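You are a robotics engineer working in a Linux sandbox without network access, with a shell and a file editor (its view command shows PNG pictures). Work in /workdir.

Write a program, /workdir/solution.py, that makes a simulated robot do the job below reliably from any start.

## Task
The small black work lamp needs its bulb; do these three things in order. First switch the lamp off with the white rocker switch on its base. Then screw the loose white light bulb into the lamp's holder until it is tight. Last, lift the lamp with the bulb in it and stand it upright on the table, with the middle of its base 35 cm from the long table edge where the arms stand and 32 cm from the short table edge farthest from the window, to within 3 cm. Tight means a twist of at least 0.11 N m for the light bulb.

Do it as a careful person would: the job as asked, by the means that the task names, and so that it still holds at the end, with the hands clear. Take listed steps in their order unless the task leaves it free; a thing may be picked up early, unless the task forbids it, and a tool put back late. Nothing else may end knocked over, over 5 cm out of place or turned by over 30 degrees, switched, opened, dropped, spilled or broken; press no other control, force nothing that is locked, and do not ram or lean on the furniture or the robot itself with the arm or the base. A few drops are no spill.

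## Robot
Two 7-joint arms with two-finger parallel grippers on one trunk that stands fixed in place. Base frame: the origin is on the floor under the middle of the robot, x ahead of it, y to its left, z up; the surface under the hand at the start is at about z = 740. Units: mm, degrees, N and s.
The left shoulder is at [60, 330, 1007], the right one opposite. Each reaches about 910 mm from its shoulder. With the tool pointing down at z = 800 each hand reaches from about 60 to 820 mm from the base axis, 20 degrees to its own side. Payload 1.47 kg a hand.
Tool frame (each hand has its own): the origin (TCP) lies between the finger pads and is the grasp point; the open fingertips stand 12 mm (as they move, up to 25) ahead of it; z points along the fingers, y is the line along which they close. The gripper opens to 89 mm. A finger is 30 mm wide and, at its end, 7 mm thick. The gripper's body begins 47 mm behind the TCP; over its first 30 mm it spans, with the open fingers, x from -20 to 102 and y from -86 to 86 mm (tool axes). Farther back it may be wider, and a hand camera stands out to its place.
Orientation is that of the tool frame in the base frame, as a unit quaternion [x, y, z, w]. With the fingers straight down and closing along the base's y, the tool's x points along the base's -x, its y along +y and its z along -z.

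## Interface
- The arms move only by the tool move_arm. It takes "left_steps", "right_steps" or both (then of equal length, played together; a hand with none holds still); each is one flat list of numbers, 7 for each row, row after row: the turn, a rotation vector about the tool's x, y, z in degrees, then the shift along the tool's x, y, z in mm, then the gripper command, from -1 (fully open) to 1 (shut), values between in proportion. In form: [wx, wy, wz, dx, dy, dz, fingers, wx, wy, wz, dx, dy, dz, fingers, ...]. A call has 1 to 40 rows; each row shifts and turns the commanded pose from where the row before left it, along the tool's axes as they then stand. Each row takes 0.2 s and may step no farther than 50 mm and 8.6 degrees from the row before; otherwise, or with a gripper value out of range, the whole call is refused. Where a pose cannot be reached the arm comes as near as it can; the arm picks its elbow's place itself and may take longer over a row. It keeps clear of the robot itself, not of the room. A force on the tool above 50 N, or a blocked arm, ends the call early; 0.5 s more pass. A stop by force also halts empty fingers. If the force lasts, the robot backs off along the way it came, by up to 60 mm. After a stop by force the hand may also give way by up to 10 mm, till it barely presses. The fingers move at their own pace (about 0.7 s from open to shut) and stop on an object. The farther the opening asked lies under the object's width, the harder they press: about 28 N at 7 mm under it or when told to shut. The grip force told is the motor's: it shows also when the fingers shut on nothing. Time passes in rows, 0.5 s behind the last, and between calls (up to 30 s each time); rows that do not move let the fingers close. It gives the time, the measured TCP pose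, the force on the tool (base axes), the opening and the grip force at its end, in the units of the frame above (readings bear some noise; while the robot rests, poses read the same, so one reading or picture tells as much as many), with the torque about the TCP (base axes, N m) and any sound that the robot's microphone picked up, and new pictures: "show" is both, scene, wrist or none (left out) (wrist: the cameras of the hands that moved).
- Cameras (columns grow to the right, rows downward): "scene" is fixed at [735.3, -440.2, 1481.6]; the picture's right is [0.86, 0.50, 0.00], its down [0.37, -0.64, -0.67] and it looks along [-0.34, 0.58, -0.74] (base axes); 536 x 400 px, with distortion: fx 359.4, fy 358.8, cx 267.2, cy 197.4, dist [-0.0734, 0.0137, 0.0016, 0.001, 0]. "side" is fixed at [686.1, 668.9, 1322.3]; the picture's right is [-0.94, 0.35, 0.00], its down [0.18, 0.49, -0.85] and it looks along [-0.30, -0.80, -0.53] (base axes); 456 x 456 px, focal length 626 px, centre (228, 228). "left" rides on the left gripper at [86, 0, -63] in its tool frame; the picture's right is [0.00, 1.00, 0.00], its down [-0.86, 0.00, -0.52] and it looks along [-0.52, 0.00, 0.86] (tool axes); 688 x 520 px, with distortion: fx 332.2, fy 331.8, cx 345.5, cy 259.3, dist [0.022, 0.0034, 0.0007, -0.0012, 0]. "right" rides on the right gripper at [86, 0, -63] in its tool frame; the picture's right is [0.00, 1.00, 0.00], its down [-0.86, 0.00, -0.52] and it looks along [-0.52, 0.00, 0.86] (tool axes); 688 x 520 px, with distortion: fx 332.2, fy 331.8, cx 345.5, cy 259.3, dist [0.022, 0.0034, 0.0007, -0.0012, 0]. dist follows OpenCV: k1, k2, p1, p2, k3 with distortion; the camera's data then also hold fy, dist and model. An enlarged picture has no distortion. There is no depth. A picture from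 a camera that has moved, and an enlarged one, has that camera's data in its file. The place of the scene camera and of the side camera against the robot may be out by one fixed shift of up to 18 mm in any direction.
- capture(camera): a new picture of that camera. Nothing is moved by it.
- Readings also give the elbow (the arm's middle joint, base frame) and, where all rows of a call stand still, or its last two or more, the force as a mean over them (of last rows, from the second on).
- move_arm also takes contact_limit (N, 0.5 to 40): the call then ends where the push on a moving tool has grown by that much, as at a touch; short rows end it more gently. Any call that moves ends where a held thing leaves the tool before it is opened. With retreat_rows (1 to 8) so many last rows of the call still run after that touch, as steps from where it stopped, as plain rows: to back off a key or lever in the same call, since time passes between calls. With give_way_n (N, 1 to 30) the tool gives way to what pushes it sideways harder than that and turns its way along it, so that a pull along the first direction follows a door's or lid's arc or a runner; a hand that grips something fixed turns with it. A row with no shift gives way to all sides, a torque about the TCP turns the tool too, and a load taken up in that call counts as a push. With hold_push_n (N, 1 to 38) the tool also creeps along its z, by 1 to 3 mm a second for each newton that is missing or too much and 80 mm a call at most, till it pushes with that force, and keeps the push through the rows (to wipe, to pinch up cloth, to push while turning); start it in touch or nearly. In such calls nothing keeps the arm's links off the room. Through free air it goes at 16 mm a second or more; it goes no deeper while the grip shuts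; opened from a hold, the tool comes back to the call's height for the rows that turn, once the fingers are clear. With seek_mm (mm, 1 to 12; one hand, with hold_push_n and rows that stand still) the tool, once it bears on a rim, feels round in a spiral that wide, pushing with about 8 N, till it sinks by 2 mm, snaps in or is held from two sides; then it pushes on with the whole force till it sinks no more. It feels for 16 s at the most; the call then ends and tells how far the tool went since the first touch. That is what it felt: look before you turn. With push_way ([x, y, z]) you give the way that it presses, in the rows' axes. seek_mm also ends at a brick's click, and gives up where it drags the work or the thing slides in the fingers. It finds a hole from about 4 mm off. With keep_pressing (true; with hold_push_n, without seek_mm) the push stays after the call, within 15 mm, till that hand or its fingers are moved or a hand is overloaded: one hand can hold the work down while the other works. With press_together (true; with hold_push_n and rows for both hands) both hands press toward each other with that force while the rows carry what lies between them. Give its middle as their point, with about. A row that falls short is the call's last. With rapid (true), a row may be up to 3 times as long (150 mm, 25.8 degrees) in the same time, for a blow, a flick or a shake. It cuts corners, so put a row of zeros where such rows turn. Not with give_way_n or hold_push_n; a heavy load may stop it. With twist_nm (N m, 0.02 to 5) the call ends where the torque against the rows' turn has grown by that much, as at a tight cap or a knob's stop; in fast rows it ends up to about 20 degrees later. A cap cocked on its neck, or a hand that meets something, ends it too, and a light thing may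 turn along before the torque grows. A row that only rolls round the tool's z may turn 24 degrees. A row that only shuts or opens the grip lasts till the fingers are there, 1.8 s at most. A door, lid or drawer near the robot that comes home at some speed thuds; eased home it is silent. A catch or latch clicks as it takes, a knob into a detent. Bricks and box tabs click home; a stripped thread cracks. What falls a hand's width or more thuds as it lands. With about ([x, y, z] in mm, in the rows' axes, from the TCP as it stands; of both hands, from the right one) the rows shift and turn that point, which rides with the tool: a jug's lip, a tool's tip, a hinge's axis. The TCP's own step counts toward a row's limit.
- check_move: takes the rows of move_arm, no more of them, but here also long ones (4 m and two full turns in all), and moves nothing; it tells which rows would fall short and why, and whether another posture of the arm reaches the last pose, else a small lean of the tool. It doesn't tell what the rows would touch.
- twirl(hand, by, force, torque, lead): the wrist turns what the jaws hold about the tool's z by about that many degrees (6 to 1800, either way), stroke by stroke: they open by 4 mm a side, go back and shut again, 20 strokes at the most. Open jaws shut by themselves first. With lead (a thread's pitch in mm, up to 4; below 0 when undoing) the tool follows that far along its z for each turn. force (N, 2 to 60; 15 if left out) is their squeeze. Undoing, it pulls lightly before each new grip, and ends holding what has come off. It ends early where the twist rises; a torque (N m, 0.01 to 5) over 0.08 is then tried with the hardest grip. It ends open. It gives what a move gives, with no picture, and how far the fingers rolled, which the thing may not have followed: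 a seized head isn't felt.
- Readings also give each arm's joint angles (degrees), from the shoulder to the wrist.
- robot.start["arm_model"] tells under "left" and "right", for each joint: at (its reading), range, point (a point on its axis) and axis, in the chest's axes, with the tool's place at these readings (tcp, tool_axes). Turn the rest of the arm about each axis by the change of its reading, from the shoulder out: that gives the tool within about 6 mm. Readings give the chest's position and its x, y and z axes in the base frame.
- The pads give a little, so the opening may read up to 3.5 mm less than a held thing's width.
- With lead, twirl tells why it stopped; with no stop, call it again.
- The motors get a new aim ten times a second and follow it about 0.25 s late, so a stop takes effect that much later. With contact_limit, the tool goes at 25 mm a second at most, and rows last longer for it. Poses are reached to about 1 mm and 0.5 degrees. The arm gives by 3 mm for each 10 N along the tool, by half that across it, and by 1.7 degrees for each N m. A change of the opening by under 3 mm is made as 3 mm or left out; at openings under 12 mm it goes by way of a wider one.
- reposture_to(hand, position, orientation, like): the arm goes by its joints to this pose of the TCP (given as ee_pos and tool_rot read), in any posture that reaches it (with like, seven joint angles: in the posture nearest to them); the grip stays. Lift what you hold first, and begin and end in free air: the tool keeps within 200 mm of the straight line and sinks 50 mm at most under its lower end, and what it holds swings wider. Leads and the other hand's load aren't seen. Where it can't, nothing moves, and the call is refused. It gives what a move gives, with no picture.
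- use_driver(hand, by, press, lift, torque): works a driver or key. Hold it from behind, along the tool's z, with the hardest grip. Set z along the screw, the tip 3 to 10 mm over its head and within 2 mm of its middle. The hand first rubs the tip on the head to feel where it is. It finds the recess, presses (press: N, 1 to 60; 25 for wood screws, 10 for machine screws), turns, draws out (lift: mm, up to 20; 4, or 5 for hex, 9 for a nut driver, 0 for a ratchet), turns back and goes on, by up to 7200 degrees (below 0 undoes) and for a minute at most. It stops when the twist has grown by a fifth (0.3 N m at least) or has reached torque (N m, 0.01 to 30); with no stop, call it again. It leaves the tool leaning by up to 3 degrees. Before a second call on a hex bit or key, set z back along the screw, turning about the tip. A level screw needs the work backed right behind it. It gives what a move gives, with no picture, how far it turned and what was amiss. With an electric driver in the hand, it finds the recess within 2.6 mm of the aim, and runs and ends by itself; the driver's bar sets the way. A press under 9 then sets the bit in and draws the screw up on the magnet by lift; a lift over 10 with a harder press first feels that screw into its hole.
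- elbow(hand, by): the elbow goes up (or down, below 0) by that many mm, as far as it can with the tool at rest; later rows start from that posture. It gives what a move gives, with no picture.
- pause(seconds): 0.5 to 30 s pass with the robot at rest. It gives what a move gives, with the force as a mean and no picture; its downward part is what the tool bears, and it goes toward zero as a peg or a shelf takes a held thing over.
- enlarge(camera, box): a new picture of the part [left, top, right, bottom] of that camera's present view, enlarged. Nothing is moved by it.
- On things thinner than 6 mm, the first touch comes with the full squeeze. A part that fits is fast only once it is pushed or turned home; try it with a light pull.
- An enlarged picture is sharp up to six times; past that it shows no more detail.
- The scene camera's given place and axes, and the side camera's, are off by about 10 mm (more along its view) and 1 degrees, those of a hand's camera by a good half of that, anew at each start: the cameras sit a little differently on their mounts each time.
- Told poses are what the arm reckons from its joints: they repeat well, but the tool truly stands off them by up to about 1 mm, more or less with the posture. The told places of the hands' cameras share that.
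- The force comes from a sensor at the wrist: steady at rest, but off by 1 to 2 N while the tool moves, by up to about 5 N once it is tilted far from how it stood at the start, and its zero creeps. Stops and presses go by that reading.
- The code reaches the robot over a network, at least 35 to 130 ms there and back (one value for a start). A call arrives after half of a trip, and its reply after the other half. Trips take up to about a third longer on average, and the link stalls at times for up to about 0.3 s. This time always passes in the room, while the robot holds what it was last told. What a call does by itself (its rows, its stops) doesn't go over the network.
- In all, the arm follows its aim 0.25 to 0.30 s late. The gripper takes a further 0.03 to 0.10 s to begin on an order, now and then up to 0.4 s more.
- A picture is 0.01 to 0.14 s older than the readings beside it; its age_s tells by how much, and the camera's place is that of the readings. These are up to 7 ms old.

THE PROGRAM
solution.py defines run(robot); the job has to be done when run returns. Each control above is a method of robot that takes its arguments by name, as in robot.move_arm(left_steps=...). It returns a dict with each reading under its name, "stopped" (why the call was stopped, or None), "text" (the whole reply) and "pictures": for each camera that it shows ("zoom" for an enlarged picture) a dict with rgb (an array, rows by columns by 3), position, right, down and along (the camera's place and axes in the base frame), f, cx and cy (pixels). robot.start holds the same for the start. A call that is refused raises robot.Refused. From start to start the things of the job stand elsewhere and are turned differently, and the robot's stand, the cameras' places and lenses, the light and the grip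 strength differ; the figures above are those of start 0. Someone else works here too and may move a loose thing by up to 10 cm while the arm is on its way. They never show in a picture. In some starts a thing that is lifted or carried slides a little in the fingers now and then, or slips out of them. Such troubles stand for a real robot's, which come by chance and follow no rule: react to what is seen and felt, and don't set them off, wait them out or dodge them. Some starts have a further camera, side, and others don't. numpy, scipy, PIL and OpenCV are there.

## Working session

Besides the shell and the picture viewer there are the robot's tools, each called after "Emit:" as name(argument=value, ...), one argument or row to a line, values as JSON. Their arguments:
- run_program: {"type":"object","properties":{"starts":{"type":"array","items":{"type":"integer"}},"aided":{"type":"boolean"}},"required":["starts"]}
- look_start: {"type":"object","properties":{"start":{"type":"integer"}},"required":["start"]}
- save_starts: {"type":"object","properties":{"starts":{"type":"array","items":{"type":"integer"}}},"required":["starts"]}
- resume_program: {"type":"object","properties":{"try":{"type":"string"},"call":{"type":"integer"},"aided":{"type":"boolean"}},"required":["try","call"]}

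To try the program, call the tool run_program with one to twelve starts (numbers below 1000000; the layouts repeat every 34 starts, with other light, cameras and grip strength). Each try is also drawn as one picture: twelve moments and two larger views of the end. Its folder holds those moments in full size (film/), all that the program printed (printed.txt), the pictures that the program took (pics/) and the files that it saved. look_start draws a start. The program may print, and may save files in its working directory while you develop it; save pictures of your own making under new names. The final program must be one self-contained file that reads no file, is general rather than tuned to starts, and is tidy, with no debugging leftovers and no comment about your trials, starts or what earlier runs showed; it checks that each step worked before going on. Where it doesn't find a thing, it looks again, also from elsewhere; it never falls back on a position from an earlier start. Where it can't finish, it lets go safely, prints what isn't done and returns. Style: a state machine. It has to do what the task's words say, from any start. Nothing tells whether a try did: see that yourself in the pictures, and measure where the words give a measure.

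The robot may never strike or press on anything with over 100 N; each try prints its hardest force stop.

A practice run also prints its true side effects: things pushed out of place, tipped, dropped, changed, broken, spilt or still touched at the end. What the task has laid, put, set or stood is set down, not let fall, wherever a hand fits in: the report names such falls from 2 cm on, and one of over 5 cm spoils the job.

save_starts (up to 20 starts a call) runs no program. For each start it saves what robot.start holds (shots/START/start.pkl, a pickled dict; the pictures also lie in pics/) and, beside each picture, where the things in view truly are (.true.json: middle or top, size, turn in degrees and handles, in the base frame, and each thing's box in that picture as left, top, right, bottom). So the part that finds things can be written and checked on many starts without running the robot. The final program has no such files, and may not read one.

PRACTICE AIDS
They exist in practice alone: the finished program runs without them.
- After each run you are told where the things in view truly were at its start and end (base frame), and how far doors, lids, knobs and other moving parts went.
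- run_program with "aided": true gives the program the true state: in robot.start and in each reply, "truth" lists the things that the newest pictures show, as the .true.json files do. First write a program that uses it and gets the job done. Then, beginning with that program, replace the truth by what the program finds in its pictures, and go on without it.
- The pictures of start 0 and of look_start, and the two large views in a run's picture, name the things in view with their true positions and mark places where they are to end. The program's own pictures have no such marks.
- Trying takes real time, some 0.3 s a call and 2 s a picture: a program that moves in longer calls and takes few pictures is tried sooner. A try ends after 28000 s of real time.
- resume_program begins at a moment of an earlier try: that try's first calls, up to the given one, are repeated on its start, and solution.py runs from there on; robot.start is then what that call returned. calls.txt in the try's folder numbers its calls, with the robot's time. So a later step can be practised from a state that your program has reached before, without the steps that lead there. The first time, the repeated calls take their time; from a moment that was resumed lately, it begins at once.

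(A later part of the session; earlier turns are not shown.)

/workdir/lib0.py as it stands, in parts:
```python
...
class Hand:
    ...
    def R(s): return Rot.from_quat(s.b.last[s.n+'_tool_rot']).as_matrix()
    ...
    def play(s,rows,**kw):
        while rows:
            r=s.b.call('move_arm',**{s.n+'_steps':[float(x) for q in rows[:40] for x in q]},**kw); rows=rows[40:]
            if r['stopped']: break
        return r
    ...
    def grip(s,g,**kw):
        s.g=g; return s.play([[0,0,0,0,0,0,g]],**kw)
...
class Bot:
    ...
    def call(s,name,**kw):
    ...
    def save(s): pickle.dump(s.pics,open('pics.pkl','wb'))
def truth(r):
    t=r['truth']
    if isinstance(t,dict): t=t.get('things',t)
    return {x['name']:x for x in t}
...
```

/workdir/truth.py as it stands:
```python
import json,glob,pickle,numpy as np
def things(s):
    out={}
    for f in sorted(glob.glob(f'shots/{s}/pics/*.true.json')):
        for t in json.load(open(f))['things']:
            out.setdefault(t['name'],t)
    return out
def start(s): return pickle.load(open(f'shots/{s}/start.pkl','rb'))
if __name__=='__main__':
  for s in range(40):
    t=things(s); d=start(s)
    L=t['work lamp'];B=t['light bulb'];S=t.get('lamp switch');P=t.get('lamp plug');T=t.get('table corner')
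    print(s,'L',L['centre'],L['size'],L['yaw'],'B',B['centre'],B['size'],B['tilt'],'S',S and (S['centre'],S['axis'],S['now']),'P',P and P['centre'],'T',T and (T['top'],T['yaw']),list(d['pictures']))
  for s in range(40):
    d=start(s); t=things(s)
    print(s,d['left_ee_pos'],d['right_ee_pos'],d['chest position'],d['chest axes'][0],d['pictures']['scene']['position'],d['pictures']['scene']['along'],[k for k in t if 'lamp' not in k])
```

View /workdir/v/a.png

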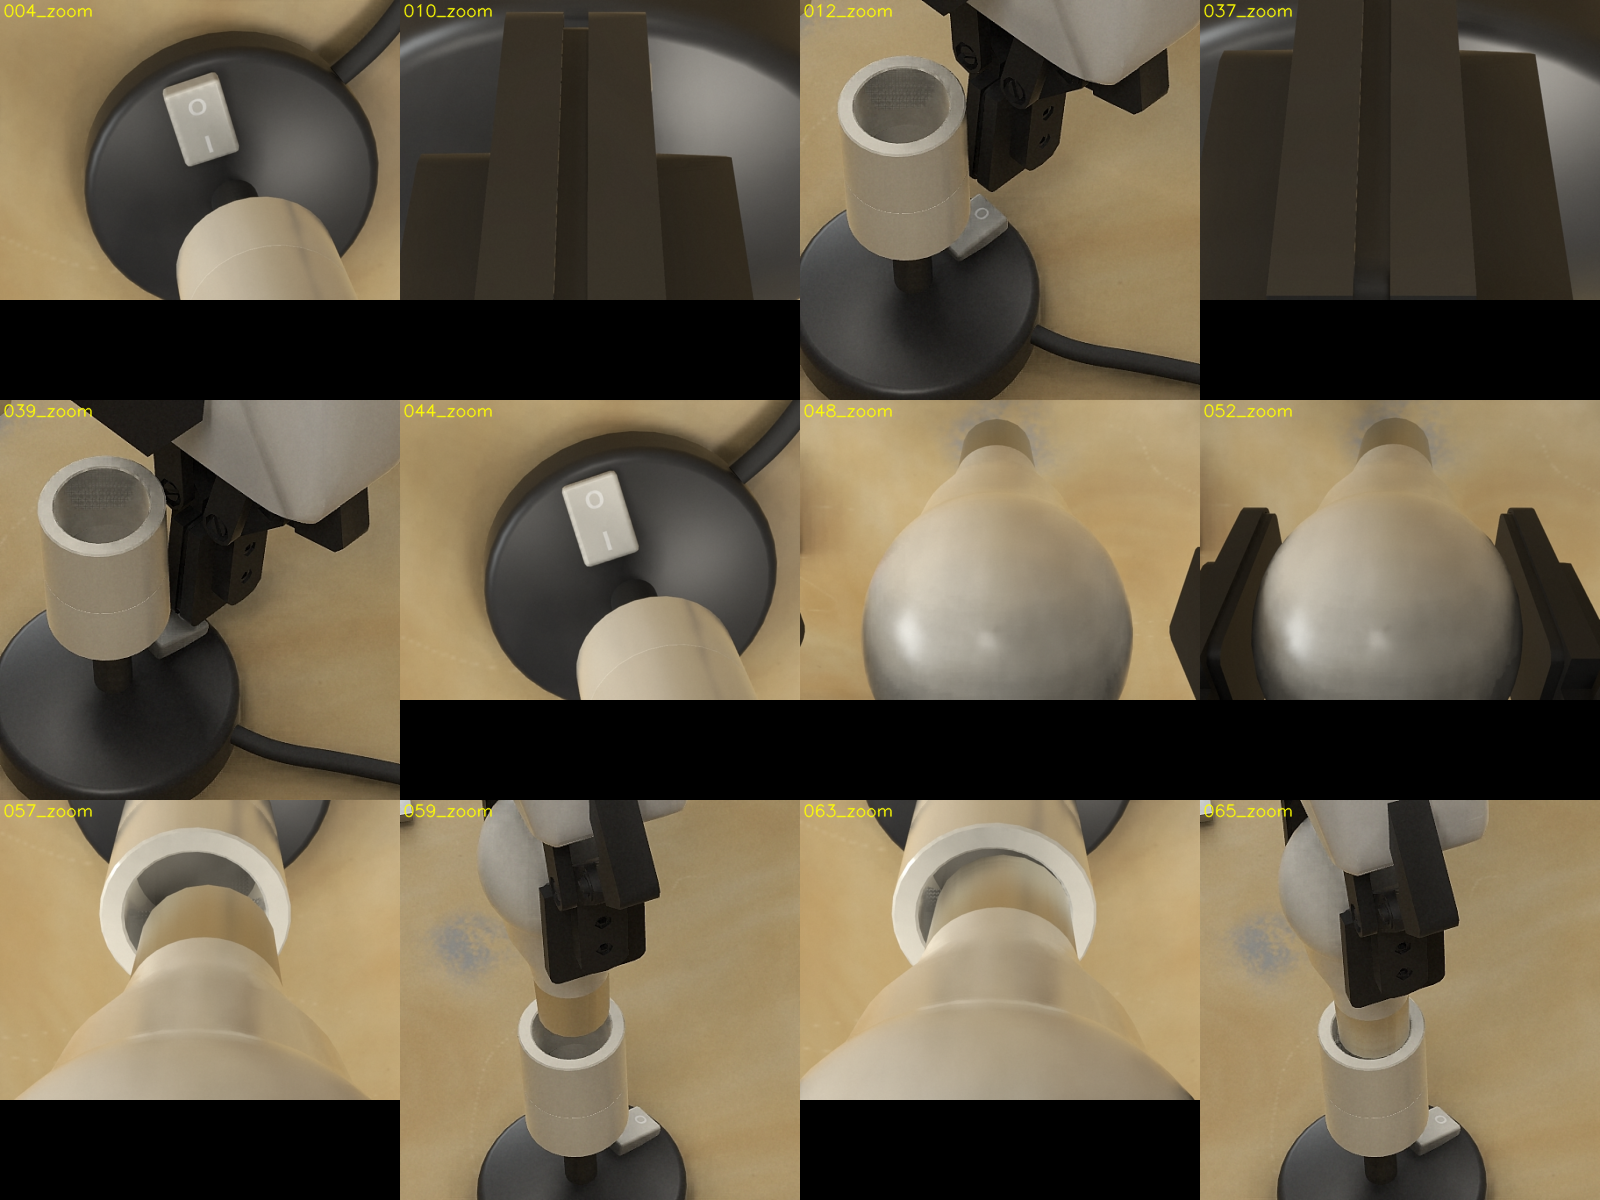

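```bash
cd /workdir; cat > exp3.py <<'E'
def run(robot):
    b=Bot(robot); R=b.Rh; L=b.L; R.g=1
    def info(r):
        T=truth(r) if r.get('truth') else {}
        print('     ',{k:(v['centre'],v.get('yaw'),v.get('tilt')) for k,v in T.items() if k in('work lamp','light bulb')}, [l for l in r['text'].split('\n') if not l.startswith(('left','right_','chest','clock','right joints'))])
    for s in range(7):
        for k in range(3):
            r=R.play([[0,0,15,0,0,0,1]]*3+[[0,0,0,0,0,0,1]]*2,hold_push_n=8,twist_nm=0.14,**({'show':'scene'} if k==2 else {})); info(r)
            if r['stopped']: break
        if r['stopped']:
            b.call('pause',seconds=1)
            break
        R.grip(-0.6)
        R.play([[0,0,-22.5,0,0,0,-0.6]]*6)
        R.grip(1)
    R.grip(-0.6)
    r=b.call('capture',camera='scene'); info(r)
    b.save()
E
cat lib0.py exp3.py > solution.py; tail -3 runs/004_start3/calls.txt
```

```text
56 41.5 s enlarge
57 41.6 s capture
58 41.7 s enlarge
```

Emit:
resume_program(
  try="004_start3",
  call=58,
  aided=true,
)

```text
start 3: the program ran to its end; ended at 114 s after 44 calls; force stops 0; side effects: bulb is still touched; picture: runs/005_start3/film.png
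truly, at the start (base frame, mm): lamp switch middle [577.0, 79.0, 758.0], turned to 10.0 degrees (shut -10.0, open 10.0); work lamp middle [599.0, 89.0, 790.0], turned -70.0 degrees; table corner top [630.0, -70.0, 740.0], turned -90.0 degrees; lamp plug middle [630.0, 234.0, 806.0], turned 0.0 degrees; light bulb middle [600.0, -50.0, 792.0], turned -90.0 degrees; lamp cord middle [557.0, 195.0, 746.0]; memory stick middle [627.0, -140.0, 744.0], turned -10.0 degrees; memory stick middle [635.0, -171.0, 744.0], turned -1.0 degrees; memory stick middle [627.0, -201.0, 744.0], turned 8.0 degrees; fan speed button middle [817.0, -64.0, 1073.0], slid to -0.0 (shut 0.0, open 2.0); reset button middle [822.0, -87.0, 1074.0], slid to -0.0 (shut 0.0, open 2.0); power button middle [821.0, -33.0, 1073.0], slid to -0.0 (shut 0.0, open 2.0)
truly, at the end (base frame, mm): lamp switch middle [577.0, 82.0, 758.0], turned to -10.0 degrees (shut -10.0, open 10.0); work lamp middle [600.0, 90.0, 790.0], turned -76.0 degrees; table corner top [630.0, -70.0, 740.0], turned -90.0 degrees; light bulb middle [600.0, 90.0, 871.0], turned -137.0 degrees; lamp plug middle [630.0, 234.0, 806.0], turned 0.0 degrees; lamp cord middle [560.0, 199.0, 746.0]; bit case lid middle [749.0, 236.0, 759.0], turned to -0.0 degrees (shut 0.0, open 150.0); bit case middle [748.0, 236.0, 748.0], turned -50.0 degrees; memory stick middle [627.0, -140.0, 744.0], turned -10.0 degrees; cable tie middle [815.0, 211.0, 742.0], turned -90.0 degrees; memory stick middle [635.0, -171.0, 744.0], turned -1.0 degrees; power button middle [821.0, -33.0, 1073.0], slid to -0.0 (shut 0.0, open 2.0); memory stick middle [627.0, -201.0, 744.0], turned 8.0 degrees; fan speed button middle [817.0, -64.0, 1073.0], slid to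 -0.0 (shut 0.0, open 2.0); reset button middle [822.0, -87.0, 1074.0], slid to -0.0 (shut 0.0, open 2.0); screwdriver middle [955.0, 231.0, 754.0], turned 62.0 degrees
truly, parts that move: lamp switch turns from -10 (shut) to 10 (open) degrees: 10 at the start, -10 to 10 on the way, -10 at the end; fan speed button slides from 0 (shut) to 2 (open) mm: -0 at the start, -0 to -0 on the way, -0 at the end; reset button slides from 0 (shut) to 2 (open) mm: -0 at the start, -0 to -0 on the way, -0 at the end; power button slides from 0 (shut) to 2 (open) mm: -0 at the start, -0 to -0 on the way, -0 at the end; bit case lid turns from 0 (shut) to 150 (open) degrees: -0 at the start, -0 to -0 on the way, -0 at the end; tester switch turns from -10 (shut) to 10 (open) degrees: -10 at the start, -10 to -10 on the way, -10 at the end
0.0]}
move_arm right {} t 100.6 [600.8, 89.3, 877.0] F [-1.1, -1.6, 9.8] T [0.04, -0.06, -0.01] w 71.3 0.1 q [28.2, 50.7, 17.8, 58.6, -14.4, 72.1, -135.9]   {"right joints allow a turn about the tool's z of": [330.0, -40.0]}
move_arm right {} t 102.3 [601.0, 89.5, 876.7] F [-1.8, -1.5, 9.7] T [0.11, -0.15, 0.03] w 51.7 27.2 q [28.0, 50.5, 17.9, 59.2, -14.4, 71.5, -135.8]   {"right joints allow a turn about the tool's z of": [330.0, -40.0]}
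move_arm right {'hold_push_n': 8, 'twist_nm': 0.14} t 103.9 [601.0, 89.3, 876.1] F [1.1, 0.7, 7.3] T [-0.23, -0.18, 0.02] w 51.7 26.8 q [32.1, 49.8, 10.5, 59.2, -8.9, 71.1, -93.3]   {"right joints allow a turn about the tool's z of": [290.0, -90.0]}
      {'work lamp': ([600.0, 90.0, 790.0], -76.0, 0), 'light bulb': ([600.0, 89.0, 871.0], 178.0, 0)} []
move_arm right {'hold_push_n': 8, 'twist_nm': 0.14} t 105.5 [600.9, 89.2, 875.6] F [-0.3, -1.1, 8.3] T [-0.33, -0.01, 0.01] w 51.7 27.1 q [36.2, 50.0, 3.2, 58.3, -3.2, 71.6, -50.9]   {"right joints allow a turn about the tool's z of": [240.0, -130.0]}
      {'work lamp': ([600.0, 90.0, 790.0], -76.0, 0), 'light bulb': ([600.0, 90.0, 870.0], 133.0, 0)} []
move_arm right {'hold_push_n': 8, 'twist_nm': 0.14, 'show': 'scene'} t 107.2 [600.3, 89.2, 875.4] F [1.6, 0.4, 7.3] T [-0.32, 0.1, 0.03] w 51.7 26.4 q [39.9, 50.5, -3.8, 57.3, 2.9, 72.5, -8.6]   {"right joints allow a turn about the tool's z of": [200.0, -180.0]}
      {'work lamp': ([600.0, 90.0, 790.0], -76.0, 0), 'light bulb': ([600.0, 90.0, 870.0], 88.0, 0)} []
move_arm right {} t 108.6 [600.3, 89.2, 875.9] F [0.0, 0.3, 1.3] T [-0.05, 0.0, 0.0] w 71.3 0.1 q [39.9, 50.5, -3.8, 57.2, 2.8, 72.6, -8.5]   {"right joints allow a turn about the tool's z of": [200.0, -180.0]}
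move_arm right {} t 110.5 [600.7, 89.4, 876.9] F [-0.3, 0.8, 8.7] T [-0.03, -0.03, -0.03] w 71.3 0.1 q [26.7, 51.3, 20.6, 58.3, -16.6, 72.6, -135.0]   {"right joints allow a turn about the tool's z of": [330.0, -40.0]}
move_arm right {} t 112.5 [600.7, 89.6, 876.6] F [0.7, 0.4, 8.5] T [0.01, 0.04, 0.01] w 51.7 27.0 q [26.7, 51.2, 20.6, 58.5, -16.6, 72.3, -134.9]   {"right joints allow a turn about the tool's z of": [330.0, -40.0]}
move_arm right {} t 113.9 [600.8, 89.5, 877.1] F [-0.4, 0.1, 0.8] T [-0.02, -0.06, 0.0] w 71.3 0.1 q [26.7, 51.1, 20.7, 58.5, -16.6, 72.4, -135.0]   {"right joints allow a turn about the tool's z of": [330.0, -40.0]}
      {'work lamp': ([600.0, 90.0, 790.0], -76.0, 0), 'light bulb': ([600.0, 90.0, 871.0], -137.0, 0)} ['taken']
```

```bash
cd /workdir; cat > pr.py <<'E'
import sys,glob,re
d=glob.glob(f'runs/{sys.argv[1]}*')[0]
for l in open(d+'/printed.txt'):
    if l.startswith('   goal'): continue
    l=re.sub(r'\{?"(right|left) joints allow[^\]]*\]\}?,?','',l.rstrip())
    if 'q' not in sys.argv[2:]: l=re.sub(r' q \[[^\]]*\]','',l)
    l=l.replace('move_arm ','').replace('hold_push_n','push').replace('work lamp','L').replace('light bulb','B').replace('.0,',',').replace('.0]',']').replace("'",'')
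    print(l[:230])
E
python3 pr.py 005 | head -48
```

```text
right {push: 8, twist_nm: 0.14} t 43.5 [599, 88.7, 903.7] F [-0.1, -0.1, 5.2] T [-0.31, 0.27, 0.01] w 54.0 27.7   
      {L: ([600, 90, 791], -70, 1), B: ([599, 89, 875], -135, 1)} []
right {push: 8, twist_nm: 0.14} t 45.1 [599.5, 89.7, 903.2] F [0.4, 0.1, 6.5] T [-0.01, 0.42, 0.01] w 54.0 28.0   
      {L: ([600, 90, 791], -70, 0), B: ([599, 90, 875], -180, 0)} []
right {push: 8, twist_nm: 0.14, show: scene} t 46.7 [600.6, 89.6, 902.2] F [-0.8, -1.4, 7.8] T [0.22, 0.24, 0.02] w 54.0 27.3   
      {L: ([600, 90, 790], -71, 0), B: ([600, 90, 874], 135, 0)} []
right {} t 48.2 [600.6, 89.5, 902.2] F [0, 0.1, 0] T [-0.02, -0.01, 0] w 71.3 0.0   
right {} t 50.0 [599, 89.9, 895.7] F [0, 0.5, -0.1] T [-0.06, -0.01, 0] w 71.3 0.0   
right {} t 51.7 [599.1, 89.6, 895.9] F [0, 0.4, -0.5] T [-0.05, 0, 0] w 53.2 28.2   
right {push: 8, twist_nm: 0.14} t 53.4 [599.6, 90.5, 895.3] F [0, 1.7, 7.7] T [-0.25, 0.21, 0.01] w 53.2 28.6   
      {L: ([600, 90, 790], -71, 0), B: ([600, 90, 874], 90, 0)} []
right {push: 8, twist_nm: 0.14} t 55.0 [600.4, 91, 895] F [2.2, 1.9, 7] T [-0.09, 0.02, 0.01] w 53.2 28.0   
      {L: ([600, 90, 790], -71, 0), B: ([600, 89, 873], 45, 0)} []
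right {push: 8, twist_nm: 0.14, show: scene} t 56.6 [601.3, 90.4, 894.5] F [2, 1.7, 7.9] T [-0.06, 0.14, 0.01] w 53.2 27.7   
      {L: ([600, 90, 790], -71, 0), B: ([600, 89, 873], 0, 0)} []
right {} t 58.0 [601.5, 90.4, 894.5] F [0, 0.2, -0.1] T [-0.03, 0.01, 0] w 71.5 0.1   
right {} t 59.9 [599.2, 89.4, 887.2] F [-0.3, 0.1, -0.3] T [-0.02, -0.03, 0] w 71.5 0.0   
right {} t 61.6 [599.4, 89.4, 887.5] F [0.1, 0.4, -0.2] T [-0.06, 0, 0] w 53.6 28.0   
right {push: 8, twist_nm: 0.14} t 63.2 [599.8, 90.5, 886.9] F [-1.3, -0.9, 7.7] T [-0.03, -0.02, 0.02] w 54.0 27.7   
      {L: ([600, 90, 790], -71, 0), B: ([600, 90, 872], -46, 0)} []
right {push: 8, twist_nm: 0.14} t 64.8 [600.5, 90.8, 886.6] F [0.7, 1.3, 7.6] T [-0.09, -0.01, 0.02] w 53.6 27.7   
      {L: ([600, 90, 790], -71, 0), B: ([600, 90, 872], -91, 0)} []
right {push: 8, twist_nm: 0.14, show: scene} t 66.5 [601.4, 90.4, 886.1] F [2.1, 1.9, 7.2] T [-0.07, 0.05, 0.01] w 53.6 27.7   
      {L: ([600, 90, 790], -71, 0), B: ([600, 89, 871], -136, 0)} []
right {} t 67.9 [601.5, 90.4, 885.9] F [-0.3, 0.4, 0] T [-0.07, -0.03, 0] w 70.8 0.1   
right {} t 69.9 [599, 89, 878.7] F [-0.3, 0.1, -0.1] T [-0.03, -0.04, 0] w 70.8 0.2   
right {} t 71.9 [598.9, 88.8, 878.3] F [-0.3, 0.2, -2.1] T [-0.05, -0.02, 0.01] w 54.0 25.0   
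right {push: 8, twist_nm: 0.14} t 73.5 [600.2, 90.6, 876.1] F [-2.5, -1.3, 9.6] T [-0.15, 0.14, 0.02] w 54.0 24.0   
      {L: ([601, 89, 790], -77, 0), B: ([601, 89, 871], 179, 0)} []
right {push: 8, twist_nm: 0.14} t 75.1 [601.3, 90.8, 875.8] F [1.2, 1.2, 7.2] T [-0.06, 0.11, 0.02] w 54.0 24.6   
      {L: ([601, 89, 790], -77, 0), B: ([601, 89, 870], 134, 0)} []
right {push: 8, twist_nm: 0.14, show: scene} t 76.8 [602.1, 90.2, 875.6] F [2.1, 1, 7] T [-0.14, 0.11, 0.03] w 54.0 24.4   
      {L: ([601, 89, 790], -77, 0), B: ([600, 89, 870], 89, 0)} []
right {} t 79.0 [602.6, 90.3, 875.9] F [-1.8, -1.1, 4.2] T [0.02, -0.09, 0] w 71.5 0.0   
right {} t 80.8 [601.2, 90, 877.2] F [-3, -2.9, 14.6] T [0.08, -0.16, -0.02] w 71.5 0.0   
right {} t 82.4 [601.5, 89.7, 876.9] F [-3.3, -2.9, 14] T [-0.09, -0.23, -0.03] w 51.2 26.4   
right {push: 8, twist_nm: 0.14} t 84.0 [601.4, 89.7, 876.2] F [-0.1, -0.1, 8.3] T [-0.34, -0.39, 0] w 51.2 26.3   
      {L: ([601, 90, 790], -77, 0), B: ([601, 89, 871], 179, 0)} []
right {push: 8, twist_nm: 0.14} t 85.6 [601.1, 89.2, 875.9] F [-0.5, 0.4, 9.4] T [-0.6, -0.12, 0.01] w 51.2 26.8   
      {L: ([600, 89, 791], -76, 0), B: ([600, 89, 871], 134, 0)} []
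right {push: 8, twist_nm: 0.14, show: scene} t 87.2 [600.5, 89.2, 875.4] F [1.3, 0.8, 7.8] T [-0.39, 0.08, 0.03] w 51.2 26.3   
      {L: ([600, 89, 791], -76, 0), B: ([600, 89, 870], 89, 0)} []
right {} t 88.9 [600.4, 89.4, 875.7] F [-0.6, 0.6, 0.7] T [-0.03, -0.06, 0.01] w 70.8 0.1   
right {} t 90.7 [600.6, 89.3, 877] F [-1, -1.5, 9.7] T [0.05, -0.05, -0.01] w 70.8 0.0   
right {} t 92.4 [600.6, 89.6, 876.7] F [0.1, 0.2, 9] T [0, 0.01, 0.02] w 51.7 26.9   
right {push: 8, twist_nm: 0.14} t 94.0 [600.8, 89.7, 876] F [-0.1, 0.5, 8.4] T [-0.25, -0.25, 0.03] w 51.7 27.3   
      {L: ([600, 89, 790], -76, 0), B: ([600, 89, 871], 179, 0)} []
right {push: 8, twist_nm: 0.14} t 95.7 [600.8, 89.6, 875.5] F [-1.6, -1.6, 8.3] T [-0.21, -0.17, 0.02] w 51.7 27.0   
```

```bash
cd /workdir; cat > exp3.py <<'E'
def run(robot):
    b=Bot(robot); R=b.Rh; L=b.L; R.g=1
    def info(r):
        T=truth(r) if r.get('truth') else {}
        print('     ',{k:(v['centre'],v.get('yaw'),v.get('tilt')) for k,v in T.items() if k in('work lamp','light bulb')}, [l for l in r['text'].split('\n') if not l.startswith(('left','right_','chest','clock','right joints'))])
    for k in range(12):
        r=R.play([[0,0,0,0,0,2,1]])
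        if r['right_force'][2]>7: break
    done=False
    for s in range(7):
        for k in range(6):
            dz=0.3+0.25*(8-r['right_force'][2])
            r=R.play([[0,0,10,0,0,dz/3,1]]*3+[[0,0,0,0,0,0,1]]*2,twist_nm=0.16,**({'show':'scene'} if k==5 else {})); info(r)
            if r['stopped'] or r['right_ft_torque'][2]>0.16: done=True; break
        if done: break
        R.play([[0,0,0,0,0,-3.5,1]])
        R.grip(-0.6)
        R.play([[0,0,-22.5,0,0,0,-0.6]]*8)
        R.grip(1)
        r=R.play([[0,0,0,0,0,3.5,1]])
    info(b.call('pause',seconds=1))
    info(b.call('pause',seconds=2))
    R.play([[0,0,0,0,0,-3.5,1]])
    R.grip(-0.6)
    R.play([[0,0,0,0,0,-30,-.6]]*2)
    r=b.call('capture',camera='scene'); info(r)
    b.save()
E
cat lib0.py exp3.py > solution.py
```

```text
(no output)
```

Emit:
resume_program(
  try="004_start3",
  call=58,
  aided=true,
)

```text
start 3: the program ran to its end; ended at 118 s after 55 calls; force stops 0; side effects: none; picture: runs/006_start3/film.png
truly, at the start (base frame, mm): lamp switch middle [577.0, 79.0, 758.0], turned to 10.0 degrees (shut -10.0, open 10.0); work lamp middle [599.0, 89.0, 790.0], turned -70.0 degrees; table corner top [630.0, -70.0, 740.0], turned -90.0 degrees; lamp plug middle [630.0, 234.0, 806.0], turned 0.0 degrees; light bulb middle [600.0, -50.0, 792.0], turned -90.0 degrees; lamp cord middle [557.0, 195.0, 746.0]; memory stick middle [627.0, -140.0, 744.0], turned -10.0 degrees; memory stick middle [635.0, -171.0, 744.0], turned -1.0 degrees; memory stick middle [627.0, -201.0, 744.0], turned 8.0 degrees; fan speed button middle [817.0, -64.0, 1073.0], slid to -0.0 (shut 0.0, open 2.0); reset button middle [822.0, -87.0, 1074.0], slid to -0.0 (shut 0.0, open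 2.0); power button middle [821.0, -33.0, 1073.0], slid to -0.0 (shut 0.0, open 2.0)
truly, at the end (base frame, mm): lamp switch middle [576.0, 80.0, 758.0], turned to -10.0 degrees (shut -10.0, open 10.0); work lamp middle [600.0, 88.0, 790.0], turned -75.0 degrees; table corner top [630.0, -70.0, 740.0], turned -90.0 degrees; light bulb middle [600.0, 88.0, 868.0], turned -90.0 degrees; lamp plug middle [630.0, 234.0, 806.0], turned 0.0 degrees; lamp cord middle [559.0, 197.0, 746.0]; power button middle [821.0, -33.0, 1073.0], slid to -0.0 (shut 0.0, open 2.0); bit case lid middle [749.0, 236.0, 759.0], turned to -0.0 degrees (shut 0.0, open 150.0); fan speed button middle [817.0, -64.0, 1073.0], slid to -0.0 (shut 0.0, open 2.0); bit case middle [748.0, 236.0, 748.0], turned -50.0 degrees; memory stick middle [627.0, -140.0, 744.0], turned -10.0 degrees; reset button middle [822.0, -87.0, 1074.0], slid to -0.0 (shut 0.0, open 2.0); cable tie middle [815.0, 211.0, 742.0], turned -90.0 degrees; memory stick middle [635.0, -171.0, 744.0], turned -1.0 degrees; memory stick middle [627.0, -201.0, 744.0], turned 8.0 degrees; memory module middle [965.0, -46.0, 869.0], turned -95.0 degrees
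truly, parts that move: lamp switch turns from -10 (shut) to 10 (open) degrees: 10 at the start, -10 to 10 on the way, -10 at the end; fan speed button slides from 0 (shut) to 2 (open) mm: -0 at the start, -0 to -0 on the way, -0 at the end; reset button slides from 0 (shut) to 2 (open) mm: -0 at the start, -0 to -0 on the way, -0 at the end; power button slides from 0 (shut) to 2 (open) mm: -0 at the start, -0 to -0 on the way, -0 at the end; bit case lid turns from 0 (shut) to 150 (open) degrees: -0 at the start, -0 to -0 on the way, -0 at the end
"right joints allow a turn about the tool's z of": [220.0, -160.0]}
      {'work lamp': ([600.0, 89.0, 790.0], -73.0, 0), 'light bulb': ([600.0, 89.0, 868.0], -30.0, 0)} []
move_arm right {'twist_nm': 0.16} t 109.1 [601.5, 89.7, 886.1] F [1.6, 1.1, 6.7] T [-0.05, -0.01, 0.02] w 53.6 28.3 q [53.2, 53.2, -30.4, 56.2, 24.6, 75.7, -2.5]   {"right joints allow a turn about the tool's z of": [190.0, -190.0]}
      {'work lamp': ([600.0, 89.0, 790.0], -73.0, 0), 'light bulb': ([600.0, 89.0, 868.0], -60.0, 0)} []
move_arm right {'twist_nm': 0.16, 'show': 'scene'} t 110.7 [601.4, 88.3, 885.8] F [-0.3, 0.1, 0.4] T [-0.04, 0.0, 0.01] w 53.6 27.7 q [56.0, 54.9, -37.1, 55.7, 30.3, 77.5, 24.9] STOP stopped in row 4 (right hand): the torque grew by the amount asked; the commanded pose is now the measured one {"right joints allow a turn about the tool's z of": [160.0, -210.0], 'stopped in row 4 (right hand)': 'the torque grew by the amount asked; the commanded pose is now the measured one'}
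      {'work lamp': ([600.0, 88.0, 790.0], -75.0, 0), 'light bulb': ([600.0, 88.0, 868.0], -90.0, 0)} ['stopped in row 4 (right hand): the torque grew by the amount asked; the commanded pose is now the measured one']
pause right {'seconds': 1} t 112.3 [601.4, 88.3, 885.8] F [-0.2, 0.1, -0.1] T [-0.05, 0.0, 0.01] w 53.6 28.1 q [56.0, 54.9, -37.1, 55.7, 30.3, 77.5, 24.9]   {}
      {'work lamp': ([600.0, 88.0, 790.0], -75.0, 0), 'light bulb': ([600.0, 88.0, 868.0], -90.0, 0)} []
pause right {'seconds': 2} t 115.0 [601.4, 88.3, 885.8] F [-0.4, 0.1, -0.1] T [-0.05, -0.03, 0.02] w 53.6 27.8 q [56.0, 54.9, -37.1, 55.7, 30.3, 77.4, 24.9]   {}
      {'work lamp': ([600.0, 88.0, 790.0], -75.0, 0), 'light bulb': ([600.0, 88.0, 868.0], -90.0, 0)} []
move_arm right {} t 115.8 [601.1, 88.0, 885.9] F [0.0, 0.0, -5.7] T [-0.04, 0.0, 0.01] w 53.6 27.9 q [56.0, 54.9, -37.0, 55.7, 30.2, 77.5, 25.0]   {"right joints allow a turn about the tool's z of": [160.0, -210.0]}
move_arm right {} t 117.2 [601.3, 88.0, 886.1] F [-0.2, 0.2, -0.1] T [-0.04, -0.02, 0.0] w 70.8 0.1 q [56.1, 54.8, -37.0, 55.9, 30.2, 77.3, 24.9]   {"right joints allow a turn about the tool's z of": [160.0, -210.0]}
move_arm right {} t 118.2 [600.7, 88.4, 949.0] F [0.1, 0.8, -0.7] T [-0.11, 0.02, 0.01] w 70.8 0.1 q [52.4, 54.3, -36.2, 44.7, 28.5, 87.3, 27.4]   {"right joints allow a turn about the tool's z of": [150.0, -210.0]}
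      {'work lamp': ([600.0, 88.0, 790.0], -75.0, 0), 'light bulb': ([600.0, 88.0, 868.0], -90.0, 0)} ['taken']
```

```bash
cd /workdir; python3 pr.py 006 | uniq | awk '/^ /{ if ($0==p) next; p=$0} {print}' | cut -c1-170
```

```text
right {} t 42.7 [599.4, 89, 914.6] F [0.1, 0, -0.2] T [-0.08, 0.04, 0] w 54.0 28.2   
right {} t 43.5 [599.5, 88.9, 912.3] F [0, 0, -0.4] T [-0.06, -0.01, 0.01] w 54.0 28.3   
right {} t 44.3 [599.3, 88.8, 910] F [0.2, -0.2, -0.3] T [-0.04, 0, 0.01] w 54.0 28.7   
right {} t 45.1 [599.3, 88.9, 907.9] F [-0.1, -0.1, -0.1] T [-0.05, -0.03, 0.01] w 54.0 27.7   
right {} t 46.0 [599.4, 88.7, 905.7] F [0.1, 0.1, -0.2] T [-0.07, -0.02, 0] w 54.0 28.0   
right {} t 46.9 [599.1, 89, 903.9] F [0.1, 1.1, -0.5] T [-0.04, 0.04, -0.02] w 54.0 28.0   
right {} t 47.7 [599.1, 89.1, 903.8] F [0.4, 0.9, 1.3] T [-0.1, 0.03, 0] w 54.0 27.8   
right {} t 48.5 [599.2, 89.4, 903.8] F [0.3, 1, 4.1] T [-0.21, 0.06, 0] w 54.0 27.7   
right {} t 49.3 [599.7, 89.7, 903.4] F [0.3, 1, 6.1] T [-0.29, 0.07, 0] w 54.0 28.3   
right {} t 50.1 [599.7, 89.7, 903.3] F [0, 1.1, 8.4] T [-0.34, 0.05, -0.01] w 54.0 27.7   
right {twist_nm: 0.16} t 51.8 [599.7, 89.8, 903] F [0, 1.4, 9] T [-0.31, 0.21, 0] w 54.0 28.2   
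      {L: ([599, 91, 791], -70, 0), B: ([599, 90, 875], -120, 0)} []
right {twist_nm: 0.16} t 53.4 [599.4, 89.9, 902.8] F [0, 1.9, 8.9] T [-0.23, 0.25, -0.01] w 54.0 27.8   
      {L: ([599, 91, 791], -70, 0), B: ([599, 90, 875], -150, 0)} []
right {twist_nm: 0.16} t 55.0 [599.5, 89.5, 902.5] F [0.1, 1.9, 8.4] T [-0.06, 0.44, 0] w 54.0 28.3   
      {L: ([600, 90, 791], -72, 0), B: ([599, 90, 874], -180, 0)} []
right {twist_nm: 0.16} t 56.6 [600.1, 89.7, 901.9] F [1.1, 1.2, 8.2] T [0.18, 0.37, 0] w 54.0 27.8   
      {L: ([600, 90, 790], -72, 0), B: ([600, 90, 874], 150, 0)} []
right {twist_nm: 0.16} t 58.2 [600.1, 89.7, 901.6] F [-1, 0.2, 7.4] T [0.22, 0.15, 0.03] w 54.0 28.2   
      {L: ([600, 90, 790], -73, 0), B: ([600, 90, 873], 120, 0)} []
right {twist_nm: 0.16, show: scene} t 59.8 [600.2, 89.6, 901.4] F [-1.7, 0, 8.1] T [0.05, -0.01, 0.03] w 54.0 27.4   
      {L: ([600, 90, 790], -73, 0), B: ([600, 90, 873], 90, 0)} []
right {} t 60.7 [600.2, 89.6, 901.4] F [-0.5, 0.8, 4.2] T [0.11, -0.06, 0.03] w 54.0 27.6   
right {} t 62.1 [600.2, 89.5, 901.2] F [-0.2, 0.3, 0] T [-0.05, -0.03, 0] w 71.3 0.0   
right {} t 64.3 [599, 89.1, 898.6] F [0.2, 0.5, 0.3] T [-0.09, 0.04, 0] w 71.3 0.0   
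right {} t 66.1 [599, 89.3, 898.3] F [0.5, 1.2, -0.2] T [-0.07, -0.01, 0.01] w 53.6 28.1   
right {} t 66.9 [599, 89.4, 898.3] F [-1.2, -0.1, 3.7] T [-0.14, 0.02, 0.01] w 53.6 28.1   
right {twist_nm: 0.16} t 68.5 [599.2, 90, 898.1] F [-0.5, 2.2, 5.5] T [-0.2, 0.08, 0.01] w 53.6 28.4   
      {L: ([600, 90, 790], -73, 0), B: ([600, 89, 873], 60, 0)} []
right {twist_nm: 0.16} t 70.1 [599.7, 90.5, 897.8] F [1.4, 2.2, 5.1] T [-0.04, 0, 0.01] w 53.6 28.2   
      {L: ([600, 90, 790], -73, 0), B: ([600, 90, 873], 30, 0)} []
right {twist_nm: 0.16} t 71.8 [600.2, 90.5, 897.5] F [1.6, 2.2, 6] T [-0.01, 0, 0.01] w 53.6 27.9   
      {L: ([600, 89, 790], -73, 0), B: ([600, 89, 872], 0, 0)} []
right {twist_nm: 0.16} t 73.4 [600.7, 90.2, 897.3] F [1.8, 2.3, 7.2] T [0, 0.06, 0] w 53.6 28.1   
      {L: ([600, 89, 790], -73, 0), B: ([600, 89, 872], -30, 0)} []
right {twist_nm: 0.16} t 75.0 [601.2, 90, 896.8] F [2.4, 1.2, 7] T [0.02, 0.02, 0.02] w 53.6 27.5   
      {L: ([600, 89, 790], -73, 0), B: ([600, 89, 872], -60, 0)} []
right {twist_nm: 0.16, show: scene} t 76.7 [601.5, 89.2, 896.6] F [2.7, 1.5, 7.4] T [-0.01, 0, 0.01] w 53.6 28.6   
      {L: ([600, 89, 790], -73, 0), B: ([600, 89, 871], -90, 0)} []
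right {} t 77.6 [601.1, 89.3, 896.7] F [2.3, 1.1, 4] T [0.05, 0.04, -0.02] w 53.6 27.5   
right {} t 79.0 [601.5, 89.1, 896.6] F [-0.3, 0.2, -0.1] T [-0.04, -0.04, 0] w 70.8 0.0   
right {} t 81.2 [599.6, 88.7, 893.9] F [-0.5, 0, -0.1] T [0, -0.08, -0.01] w 71.3 0.0   
right {} t 83.0 [599, 89.1, 892.7] F [-0.2, 0.1, -0.3] T [-0.03, -0.04, 0] w 53.6 28.0   
right {} t 83.8 [599.1, 89.1, 892.7] F [-1.5, -0.8, 3.7] T [-0.12, 0, 0] w 53.6 28.2   
right {twist_nm: 0.16} t 85.4 [599.4, 89.8, 892.6] F [-2.1, -0.5, 6.1] T [-0.15, 0.06, 0.01] w 53.6 28.0   
      {L: ([600, 89, 790], -73, 0), B: ([600, 89, 871], -120, 0)} []
right {twist_nm: 0.16} t 87.1 [599.7, 90.2, 892.3] F [0.6, 1.4, 5.6] T [-0.14, 0.17, 0.01] w 53.6 27.4   
      {L: ([600, 89, 790], -73, 0), B: ([600, 89, 871], -150, 0)} []
right {twist_nm: 0.16} t 88.7 [600.6, 90.5, 892] F [0.5, 1, 6.4] T [0, 0.04, 0.02] w 53.6 28.3   
      {L: ([600, 89, 790], -73, 0), B: ([600, 89, 870], -180, 0)} []
right {twist_nm: 0.16} t 90.3 [601.1, 90.2, 891.8] F [2.6, 1.4, 6.5] T [-0.01, 0.01, 0.02] w 53.6 28.3   
      {L: ([600, 89, 790], -73, 0), B: ([600, 89, 870], 150, 0)} []
right {twist_nm: 0.16} t 92.0 [601.1, 89.5, 891.3] F [2.5, 1.4, 6] T [0, 0.04, 0.01] w 53.6 27.8   
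      {L: ([600, 89, 790], -73, 0), B: ([600, 89, 870], 120, 0)} []
right {twist_nm: 0.16, show: scene} t 93.6 [601.5, 89, 891.2] F [3.3, 0.8, 7.5] T [-0.17, -0.03, 0.03] w 53.6 27.6   
      {L: ([600, 89, 790], -73, 0), B: ([600, 89, 870], 90, 0)} []
right {} t 94.4 [601.5, 89.1, 891.2] F [2.6, 0.4, 4.3] T [-0.13, -0.05, 0.02] w 53.6 28.1   
right {} t 96.1 [601.6, 89, 891.2] F [-0.2, 0.5, 0] T [-0.08, -0.03, 0] w 70.8 0.0   
right {} t 98.4 [599.3, 89.1, 887.9] F [-0.2, 0.1, 0] T [-0.02, -0.03, -0.01] w 70.8 0.1   
right {} t 100.2 [599.2, 88.9, 887.8] F [-0.2, 0.1, -0.1] T [-0.04, -0.02, -0.01] w 53.6 28.2   
right {} t 101.0 [599.3, 89, 887.8] F [-2.1, -1.4, 4.5] T [-0.12, 0.04, -0.01] w 53.6 28.0   
right {twist_nm: 0.16} t 102.6 [599.4, 89.5, 887.5] F [-0.2, 1, 5.4] T [-0.16, 0.09, 0.02] w 53.6 28.1   
      {L: ([600, 89, 790], -73, 0), B: ([600, 89, 869], 60, 0)} []
right {twist_nm: 0.16} t 104.2 [599.9, 90.2, 887.1] F [-0.4, 0.8, 5.5] T [-0.02, 0, 0.02] w 53.6 28.2   
      {L: ([600, 89, 790], -73, 0), B: ([600, 89, 869], 30, 0)} []
right {twist_nm: 0.16} t 105.8 [600.3, 90.1, 886.9] F [1.9, 2.7, 5.7] T [-0.05, 0.04, 0.02] w 53.6 27.8   
      {L: ([600, 89, 790], -73, 0), B: ([600, 89, 869], 0, 0)} []
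right {twist_nm: 0.16} t 107.5 [600.9, 89.8, 886.5] F [2.4, 1.5, 5.9] T [0, 0.07, 0.01] w 53.6 28.3   
      {L: ([600, 89, 790], -73, 0), B: ([600, 89, 868], -30, 0)} []
right {twist_nm: 0.16} t 109.1 [601.5, 89.7, 886.1] F [1.6, 1.1, 6.7] T [-0.05, -0.01, 0.02] w 53.6 28.3   
      {L: ([600, 89, 790], -73, 0), B: ([600, 89, 868], -60, 0)} []
right {twist_nm: 0.16, show: scene} t 110.7 [601.4, 88.3, 885.8] F [-0.3, 0.1, 0.4] T [-0.04, 0, 0.01] w 53.6 27.7 STOP stopped in row 4 (right hand): the torque grew by 
      {L: ([600, 88, 790], -75, 0), B: ([600, 88, 868], -90, 0)} [stopped in row 4 (right hand): the torque grew by the amount asked; the commanded pose is now the measur
pause right {seconds: 1} t 112.3 [601.4, 88.3, 885.8] F [-0.2, 0.1, -0.1] T [-0.05, 0, 0.01] w 53.6 28.1   {}
      {L: ([600, 88, 790], -75, 0), B: ([600, 88, 868], -90, 0)} []
pause right {seconds: 2} t 115.0 [601.4, 88.3, 885.8] F [-0.4, 0.1, -0.1] T [-0.05, -0.03, 0.02] w 53.6 27.8   {}
right {} t 115.8 [601.1, 88, 885.9] F [0, 0, -5.7] T [-0.04, 0, 0.01] w 53.6 27.9   
right {} t 117.2 [601.3, 88, 886.1] F [-0.2, 0.2, -0.1] T [-0.04, -0.02, 0] w 70.8 0.1   
right {} t 118.2 [600.7, 88.4, 949] F [0.1, 0.8, -0.7] T [-0.11, 0.02, 0.01] w 70.8 0.1   
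      {L: ([600, 88, 790], -75, 0), B: ([600, 88, 868], -90, 0)} [taken]
```

```bash
cd /workdir; tail -12 runs/006_start3/calls.txt; cat > exp3.py <<'E'
def run(robot):
    b=Bot(robot); R=b.Rh; L=b.L; R.g=1
    def info(r):
        T=truth(r) if r.get('truth') else {}
        print('     ',{k:(v['centre'],v.get('yaw'),v.get('tilt')) for k,v in T.items() if k in('work lamp','light bulb')}, [l for l in r['text'].split('\n') if not l.startswith(('left','right_','chest','clock','right joints'))])
    b.call('capture',camera='scene')
    r=R.play([[0,0,10,0,0,2,1]]+[[0,0,0,0,0,0,1]]*3)
    for k in range(24):
        r=R.play([[0,0,2,0,0,0,1]]+[[0,0,0,0,0,0,1]]*3); info(r)
    for k in range(8):
        r=R.play([[0,0,0,0,0,1,1],[0,0,3,0,0,0,1]]+[[0,0,0,0,0,0,1]]*3); info(r)
    for k in range(6):
        r=R.play([[0,0,-.5,0,0,0,1]]+[[0,0,0,0,0,0,1]]*3); info(r)
E
cat lib0.py exp3.py > solution.py; python3 -c "
from truth import *
from scipy.spatial.transform import Rotation as Rot
np.set_printoptions(precision=2,suppress=True,linewidth=200)
for s in range(0,40,2):
  d=start(s)
  for h in ['right']:
    p=d['pictures'][h];R=Rot.from_quat(d[h+'_tool_rot']).as_matrix()
    print(s,h,R.T@(p['position']-d[h+'_ee_pos']),R.T@p['along'],R.T@p['right'],p['f'],p['rgb'].shape,p.get('dist'),p.get('model'), d['pictures']['scene']['rgb'].shape,d['pictures']['scene'].get('model'),d['pictures']['left']['f'])
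"
```

```text
102 102.6 s move_arm
103 104.2 s move_arm
104 105.8 s move_arm
105 107.5 s move_arm
106 109.1 s move_arm
107 110.7 s move_arm
108 112.3 s pause
109 115.0 s pause
110 115.8 s move_arm
111 117.2 s move_arm
112 118.2 s move_arm
113 118.3 s capture
0 right [ 85.5  -0.9 -63.2] [-0.52  0.    0.86] [ 0.  1. -0.] 332.2 (520, 688, 3) [ 0.02  0.    0.   -0.    0.  ] radial (400, 536, 3) radial 332.2
2 right [ 87.1  -0.9 -63.1] [-0.52 -0.    0.86] [0. 1. 0.] 332.2 (520, 688, 3) [ 0.02  0.    0.   -0.    0.  ] radial (400, 536, 3) radial 332.2
4 right [ 85.2   0.1 -63. ] [-0.52 -0.    0.86] [-0.  1.  0.] 332.2 (520, 688, 3) [ 0.02  0.    0.   -0.    0.  ] radial (400, 536, 3) radial 332.2
6 right [ 85.18   1.23 -63.37] [-0.52 -0.    0.86] [0. 1. 0.] 332.2 (520, 688, 3) [ 0.02  0.    0.   -0.    0.  ] radial (400, 536, 3) radial 332.2
8 right [ 85.87  -1.33 -63.27] [-0.52  0.    0.86] [ 0.  1. -0.] 332.2 (520, 688, 3) [ 0.02  0.    0.   -0.    0.  ] radial (400, 536, 3) radial 332.2
10 right [ 86.28  -0.73 -63.07] [-0.52  0.    0.86] [-0.  1. -0.] 332.2 (520, 688, 3) [ 0.02  0.    0.   -0.    0.  ] radial (400, 536, 3) radial 332.2
12 right [ 86.97   0.6  -63.27] [-0.52 -0.    0.86] [-0.  1.  0.] 332.2 (520, 688, 3) [ 0.02  0.    0.   -0.    0.  ] radial (400, 536, 3) radial 332.2
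14 right [ 86.5  -1.5 -63.3] [-0.52 -0.    0.86] [-0.  1.  0.] 332.2 (520, 688, 3) [ 0.02  0.    0.   -0.    0.  ] radial (400, 536, 3) radial 332.2
16 right [ 86.4   -0.87 -63.3 ] [-0.52 -0.    0.86] [0. 1. 0.] 332.2 (520, 688, 3) [ 0.02  0.    0.   -0.    0.  ] radial (400, 536, 3) radial 332.2
18 right [ 86.6  -0.8 -63.1] [-0.52 -0.    0.86] [-0.  1.  0.] 332.2 (520, 688, 3) [ 0.02  0.    0.   -0.    0.  ] radial (400, 536, 3) radial 332.2
20 right [ 86.83   0.7  -63.63] [-0.52  0.    0.86] [ 0.  1. -0.] 332.2 (520, 688, 3) [ 0.02  0.    0.   -0.    0.  ] radial (400, 536, 3) radial 332.2
22 right [ 85.6   -1.34 -63.5 ] [-0.52 -0.    0.86] [-0.  1.  0.] 332.2 (520, 688, 3) [ 0.02  0.    0.   -0.    0.  ] radial (400, 536, 3) radial 332.2
24 right [ 86.6   0.9 -63.3] [-0.52  0.    0.86] [0. 1. 0.] 332.2 (520, 688, 3) [ 0.02  0.    0.   -0.    0.  ] radial (400, 536, 3) radial 332.2
26 right [ 85.8   1.1 -63.1] [-0.52 -0.    0.86] [-0.  1.  0.] 332.2 (520, 688, 3) [ 0.02  0.    0.   -0.    0.  ] radial (400, 536, 3) radial 332.2
28 right [ 86.   -1.  -63.2] [-0.52  0.    0.86] [-0.  1. -0.] 332.2 (520, 688, 3) [ 0.02  0.    0.   -0.    0.  ] radial (400, 536, 3) radial 332.2
30 right [ 87.33  -0.47 -63.03] [-0.52  0.    0.86] [0. 1. 0.] 332.2 (520, 688, 3) [ 0.02  0.    0.   -0.    0.  ] radial (400, 536, 3) radial 332.2
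32 right [ 87.3    0.43 -63.4 ] [-0.52  0.    0.85] [-0.  1. -0.] 332.2 (520, 688, 3) [ 0.02  0.    0.   -0.    0.  ] radial (400, 536, 3) radial 332.2
34 right [ 87.1  -0.6 -63.1] [-0.52  0.    0.86] [ 0.  1. -0.] 332.2 (520, 688, 3) [ 0.02  0.    0.   -0.    0.  ] radial (400, 536, 3) radial 332.2
36 right [ 86.2  -0.7 -63.2] [-0.52  0.    0.86] [-0.  1. -0.] 332.2 (520, 688, 3) [ 0.02  0.    0.   -0.    0.  ] radial (400, 536, 3) radial 332.2
38 right [ 84.9    0.26 -63.4 ] [-0.52  0.    0.86] [0. 1. 0.] 332.2 (520, 688, 3) [ 0.02  0.    0.   -0.    0.  ] radial (400, 536, 3) radial 332.2
```

Emit:
resume_program(
  try="006_start3",
  call=106,
  aided=true,
)

```text
start 3: the program crashed; ended at 109 s after 2 calls; force stops 0; side effects: bulb is still touched; picture: runs/007_start3/film.png
truly, at the start (base frame, mm): lamp switch middle [577.0, 79.0, 758.0], turned to 10.0 degrees (shut -10.0, open 10.0); work lamp middle [599.0, 89.0, 790.0], turned -70.0 degrees; table corner top [630.0, -70.0, 740.0], turned -90.0 degrees; lamp plug middle [630.0, 234.0, 806.0], turned 0.0 degrees; light bulb middle [600.0, -50.0, 792.0], turned -90.0 degrees; lamp cord middle [557.0, 195.0, 746.0]; memory stick middle [627.0, -140.0, 744.0], turned -10.0 degrees; memory stick middle [635.0, -171.0, 744.0], turned -1.0 degrees; memory stick middle [627.0, -201.0, 744.0], turned 8.0 degrees; fan speed button middle [817.0, -64.0, 1073.0], slid to -0.0 (shut 0.0, open 2.0); reset button middle [822.0, -87.0, 1074.0], slid to -0.0 (shut 0.0, open 2.0); power button middle [821.0, -33.0, 1073.0], slid to -0.0 (shut 0.0, open 2.0)
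truly, at the end (base frame, mm): lamp switch middle [577.0, 80.0, 758.0], turned to -10.0 degrees (shut -10.0, open 10.0); work lamp middle [600.0, 89.0, 790.0], turned -73.0 degrees; table corner top [630.0, -70.0, 740.0], turned -90.0 degrees; light bulb middle [600.0, 89.0, 868.0], turned -60.0 degrees; lamp plug middle [630.0, 234.0, 806.0], turned 0.0 degrees; lamp cord middle [558.0, 197.0, 746.0]; bit case lid middle [749.0, 236.0, 759.0], turned to -0.0 degrees (shut 0.0, open 150.0); bit case middle [748.0, 236.0, 748.0], turned -50.0 degrees; memory stick middle [627.0, -140.0, 744.0], turned -10.0 degrees; cable tie middle [815.0, 211.0, 742.0], turned -90.0 degrees; memory stick middle [635.0, -171.0, 744.0], turned -1.0 degrees; power button middle [821.0, -33.0, 1073.0], slid to -0.0 (shut 0.0, open 2.0); fan speed button middle [817.0, -64.0, 1073.0], slid to -0.0 (shut 0.0, open 2.0); memory stick middle [627.0, -201.0, 744.0], turned 8.0 degrees; reset button middle [822.0, -87.0, 1074.0], slid to -0.0 (shut 0.0, open 2.0); screwdriver middle [955.0, 231.0, 754.0], turned 62.0 degrees
truly, parts that move: lamp switch turns from -10 (shut) to 10 (open) degrees: 10 at the start, -10 to 10 on the way, -10 at the end; fan speed button slides from 0 (shut) to 2 (open) mm: -0 at the start, -0 to -0 on the way, -0 at the end; reset button slides from 0 (shut) to 2 (open) mm: -0 at the start, -0 to -0 on the way, -0 at the end; power button slides from 0 (shut) to 2 (open) mm: -0 at the start, -0 to -0 on the way, -0 at the end; bit case lid turns from 0 (shut) to 150 (open) degrees: -0 at the start, -0 to -0 on the way, -0 at the end
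Traceback (most recent call last):
  File "solution.py", line 70, in run
    r=R.play([[0,0,10,0,0,2,1]]+[[0,0,0,0,0,0,1]]*3)
  File "solution.py", line 31, in play
    r=s.b.call('move_arm',**{s.n+'_steps':[float(x) for q in rows[:40] for x in q]},**kw); rows=rows[40:]
  File "solution.py", line 46, in call
    r=getattr(s.robot,name)(**kw)
Refused: row 1 steps farther than a row can; nothing moved
```

```bash
cd /workdir; python3 pr.py 007 | paste - - | sed 's/right {} t//; s/  */ /g' | cut -c1-190
```

```text
Traceback (most recent call last):	 File "<frozen runpy>", line 203, in _run_module_as_main
Refused: row 1 steps farther than a row can; nothing moved	
```

```bash
cd /workdir; sed -i 's/\[\[0,0,10,0,0,2,1\]\]/[[0,0,8,0,0,2,1]]/' exp3.py; cat lib0.py exp3.py > solution.py
```

```text
(no output)
```

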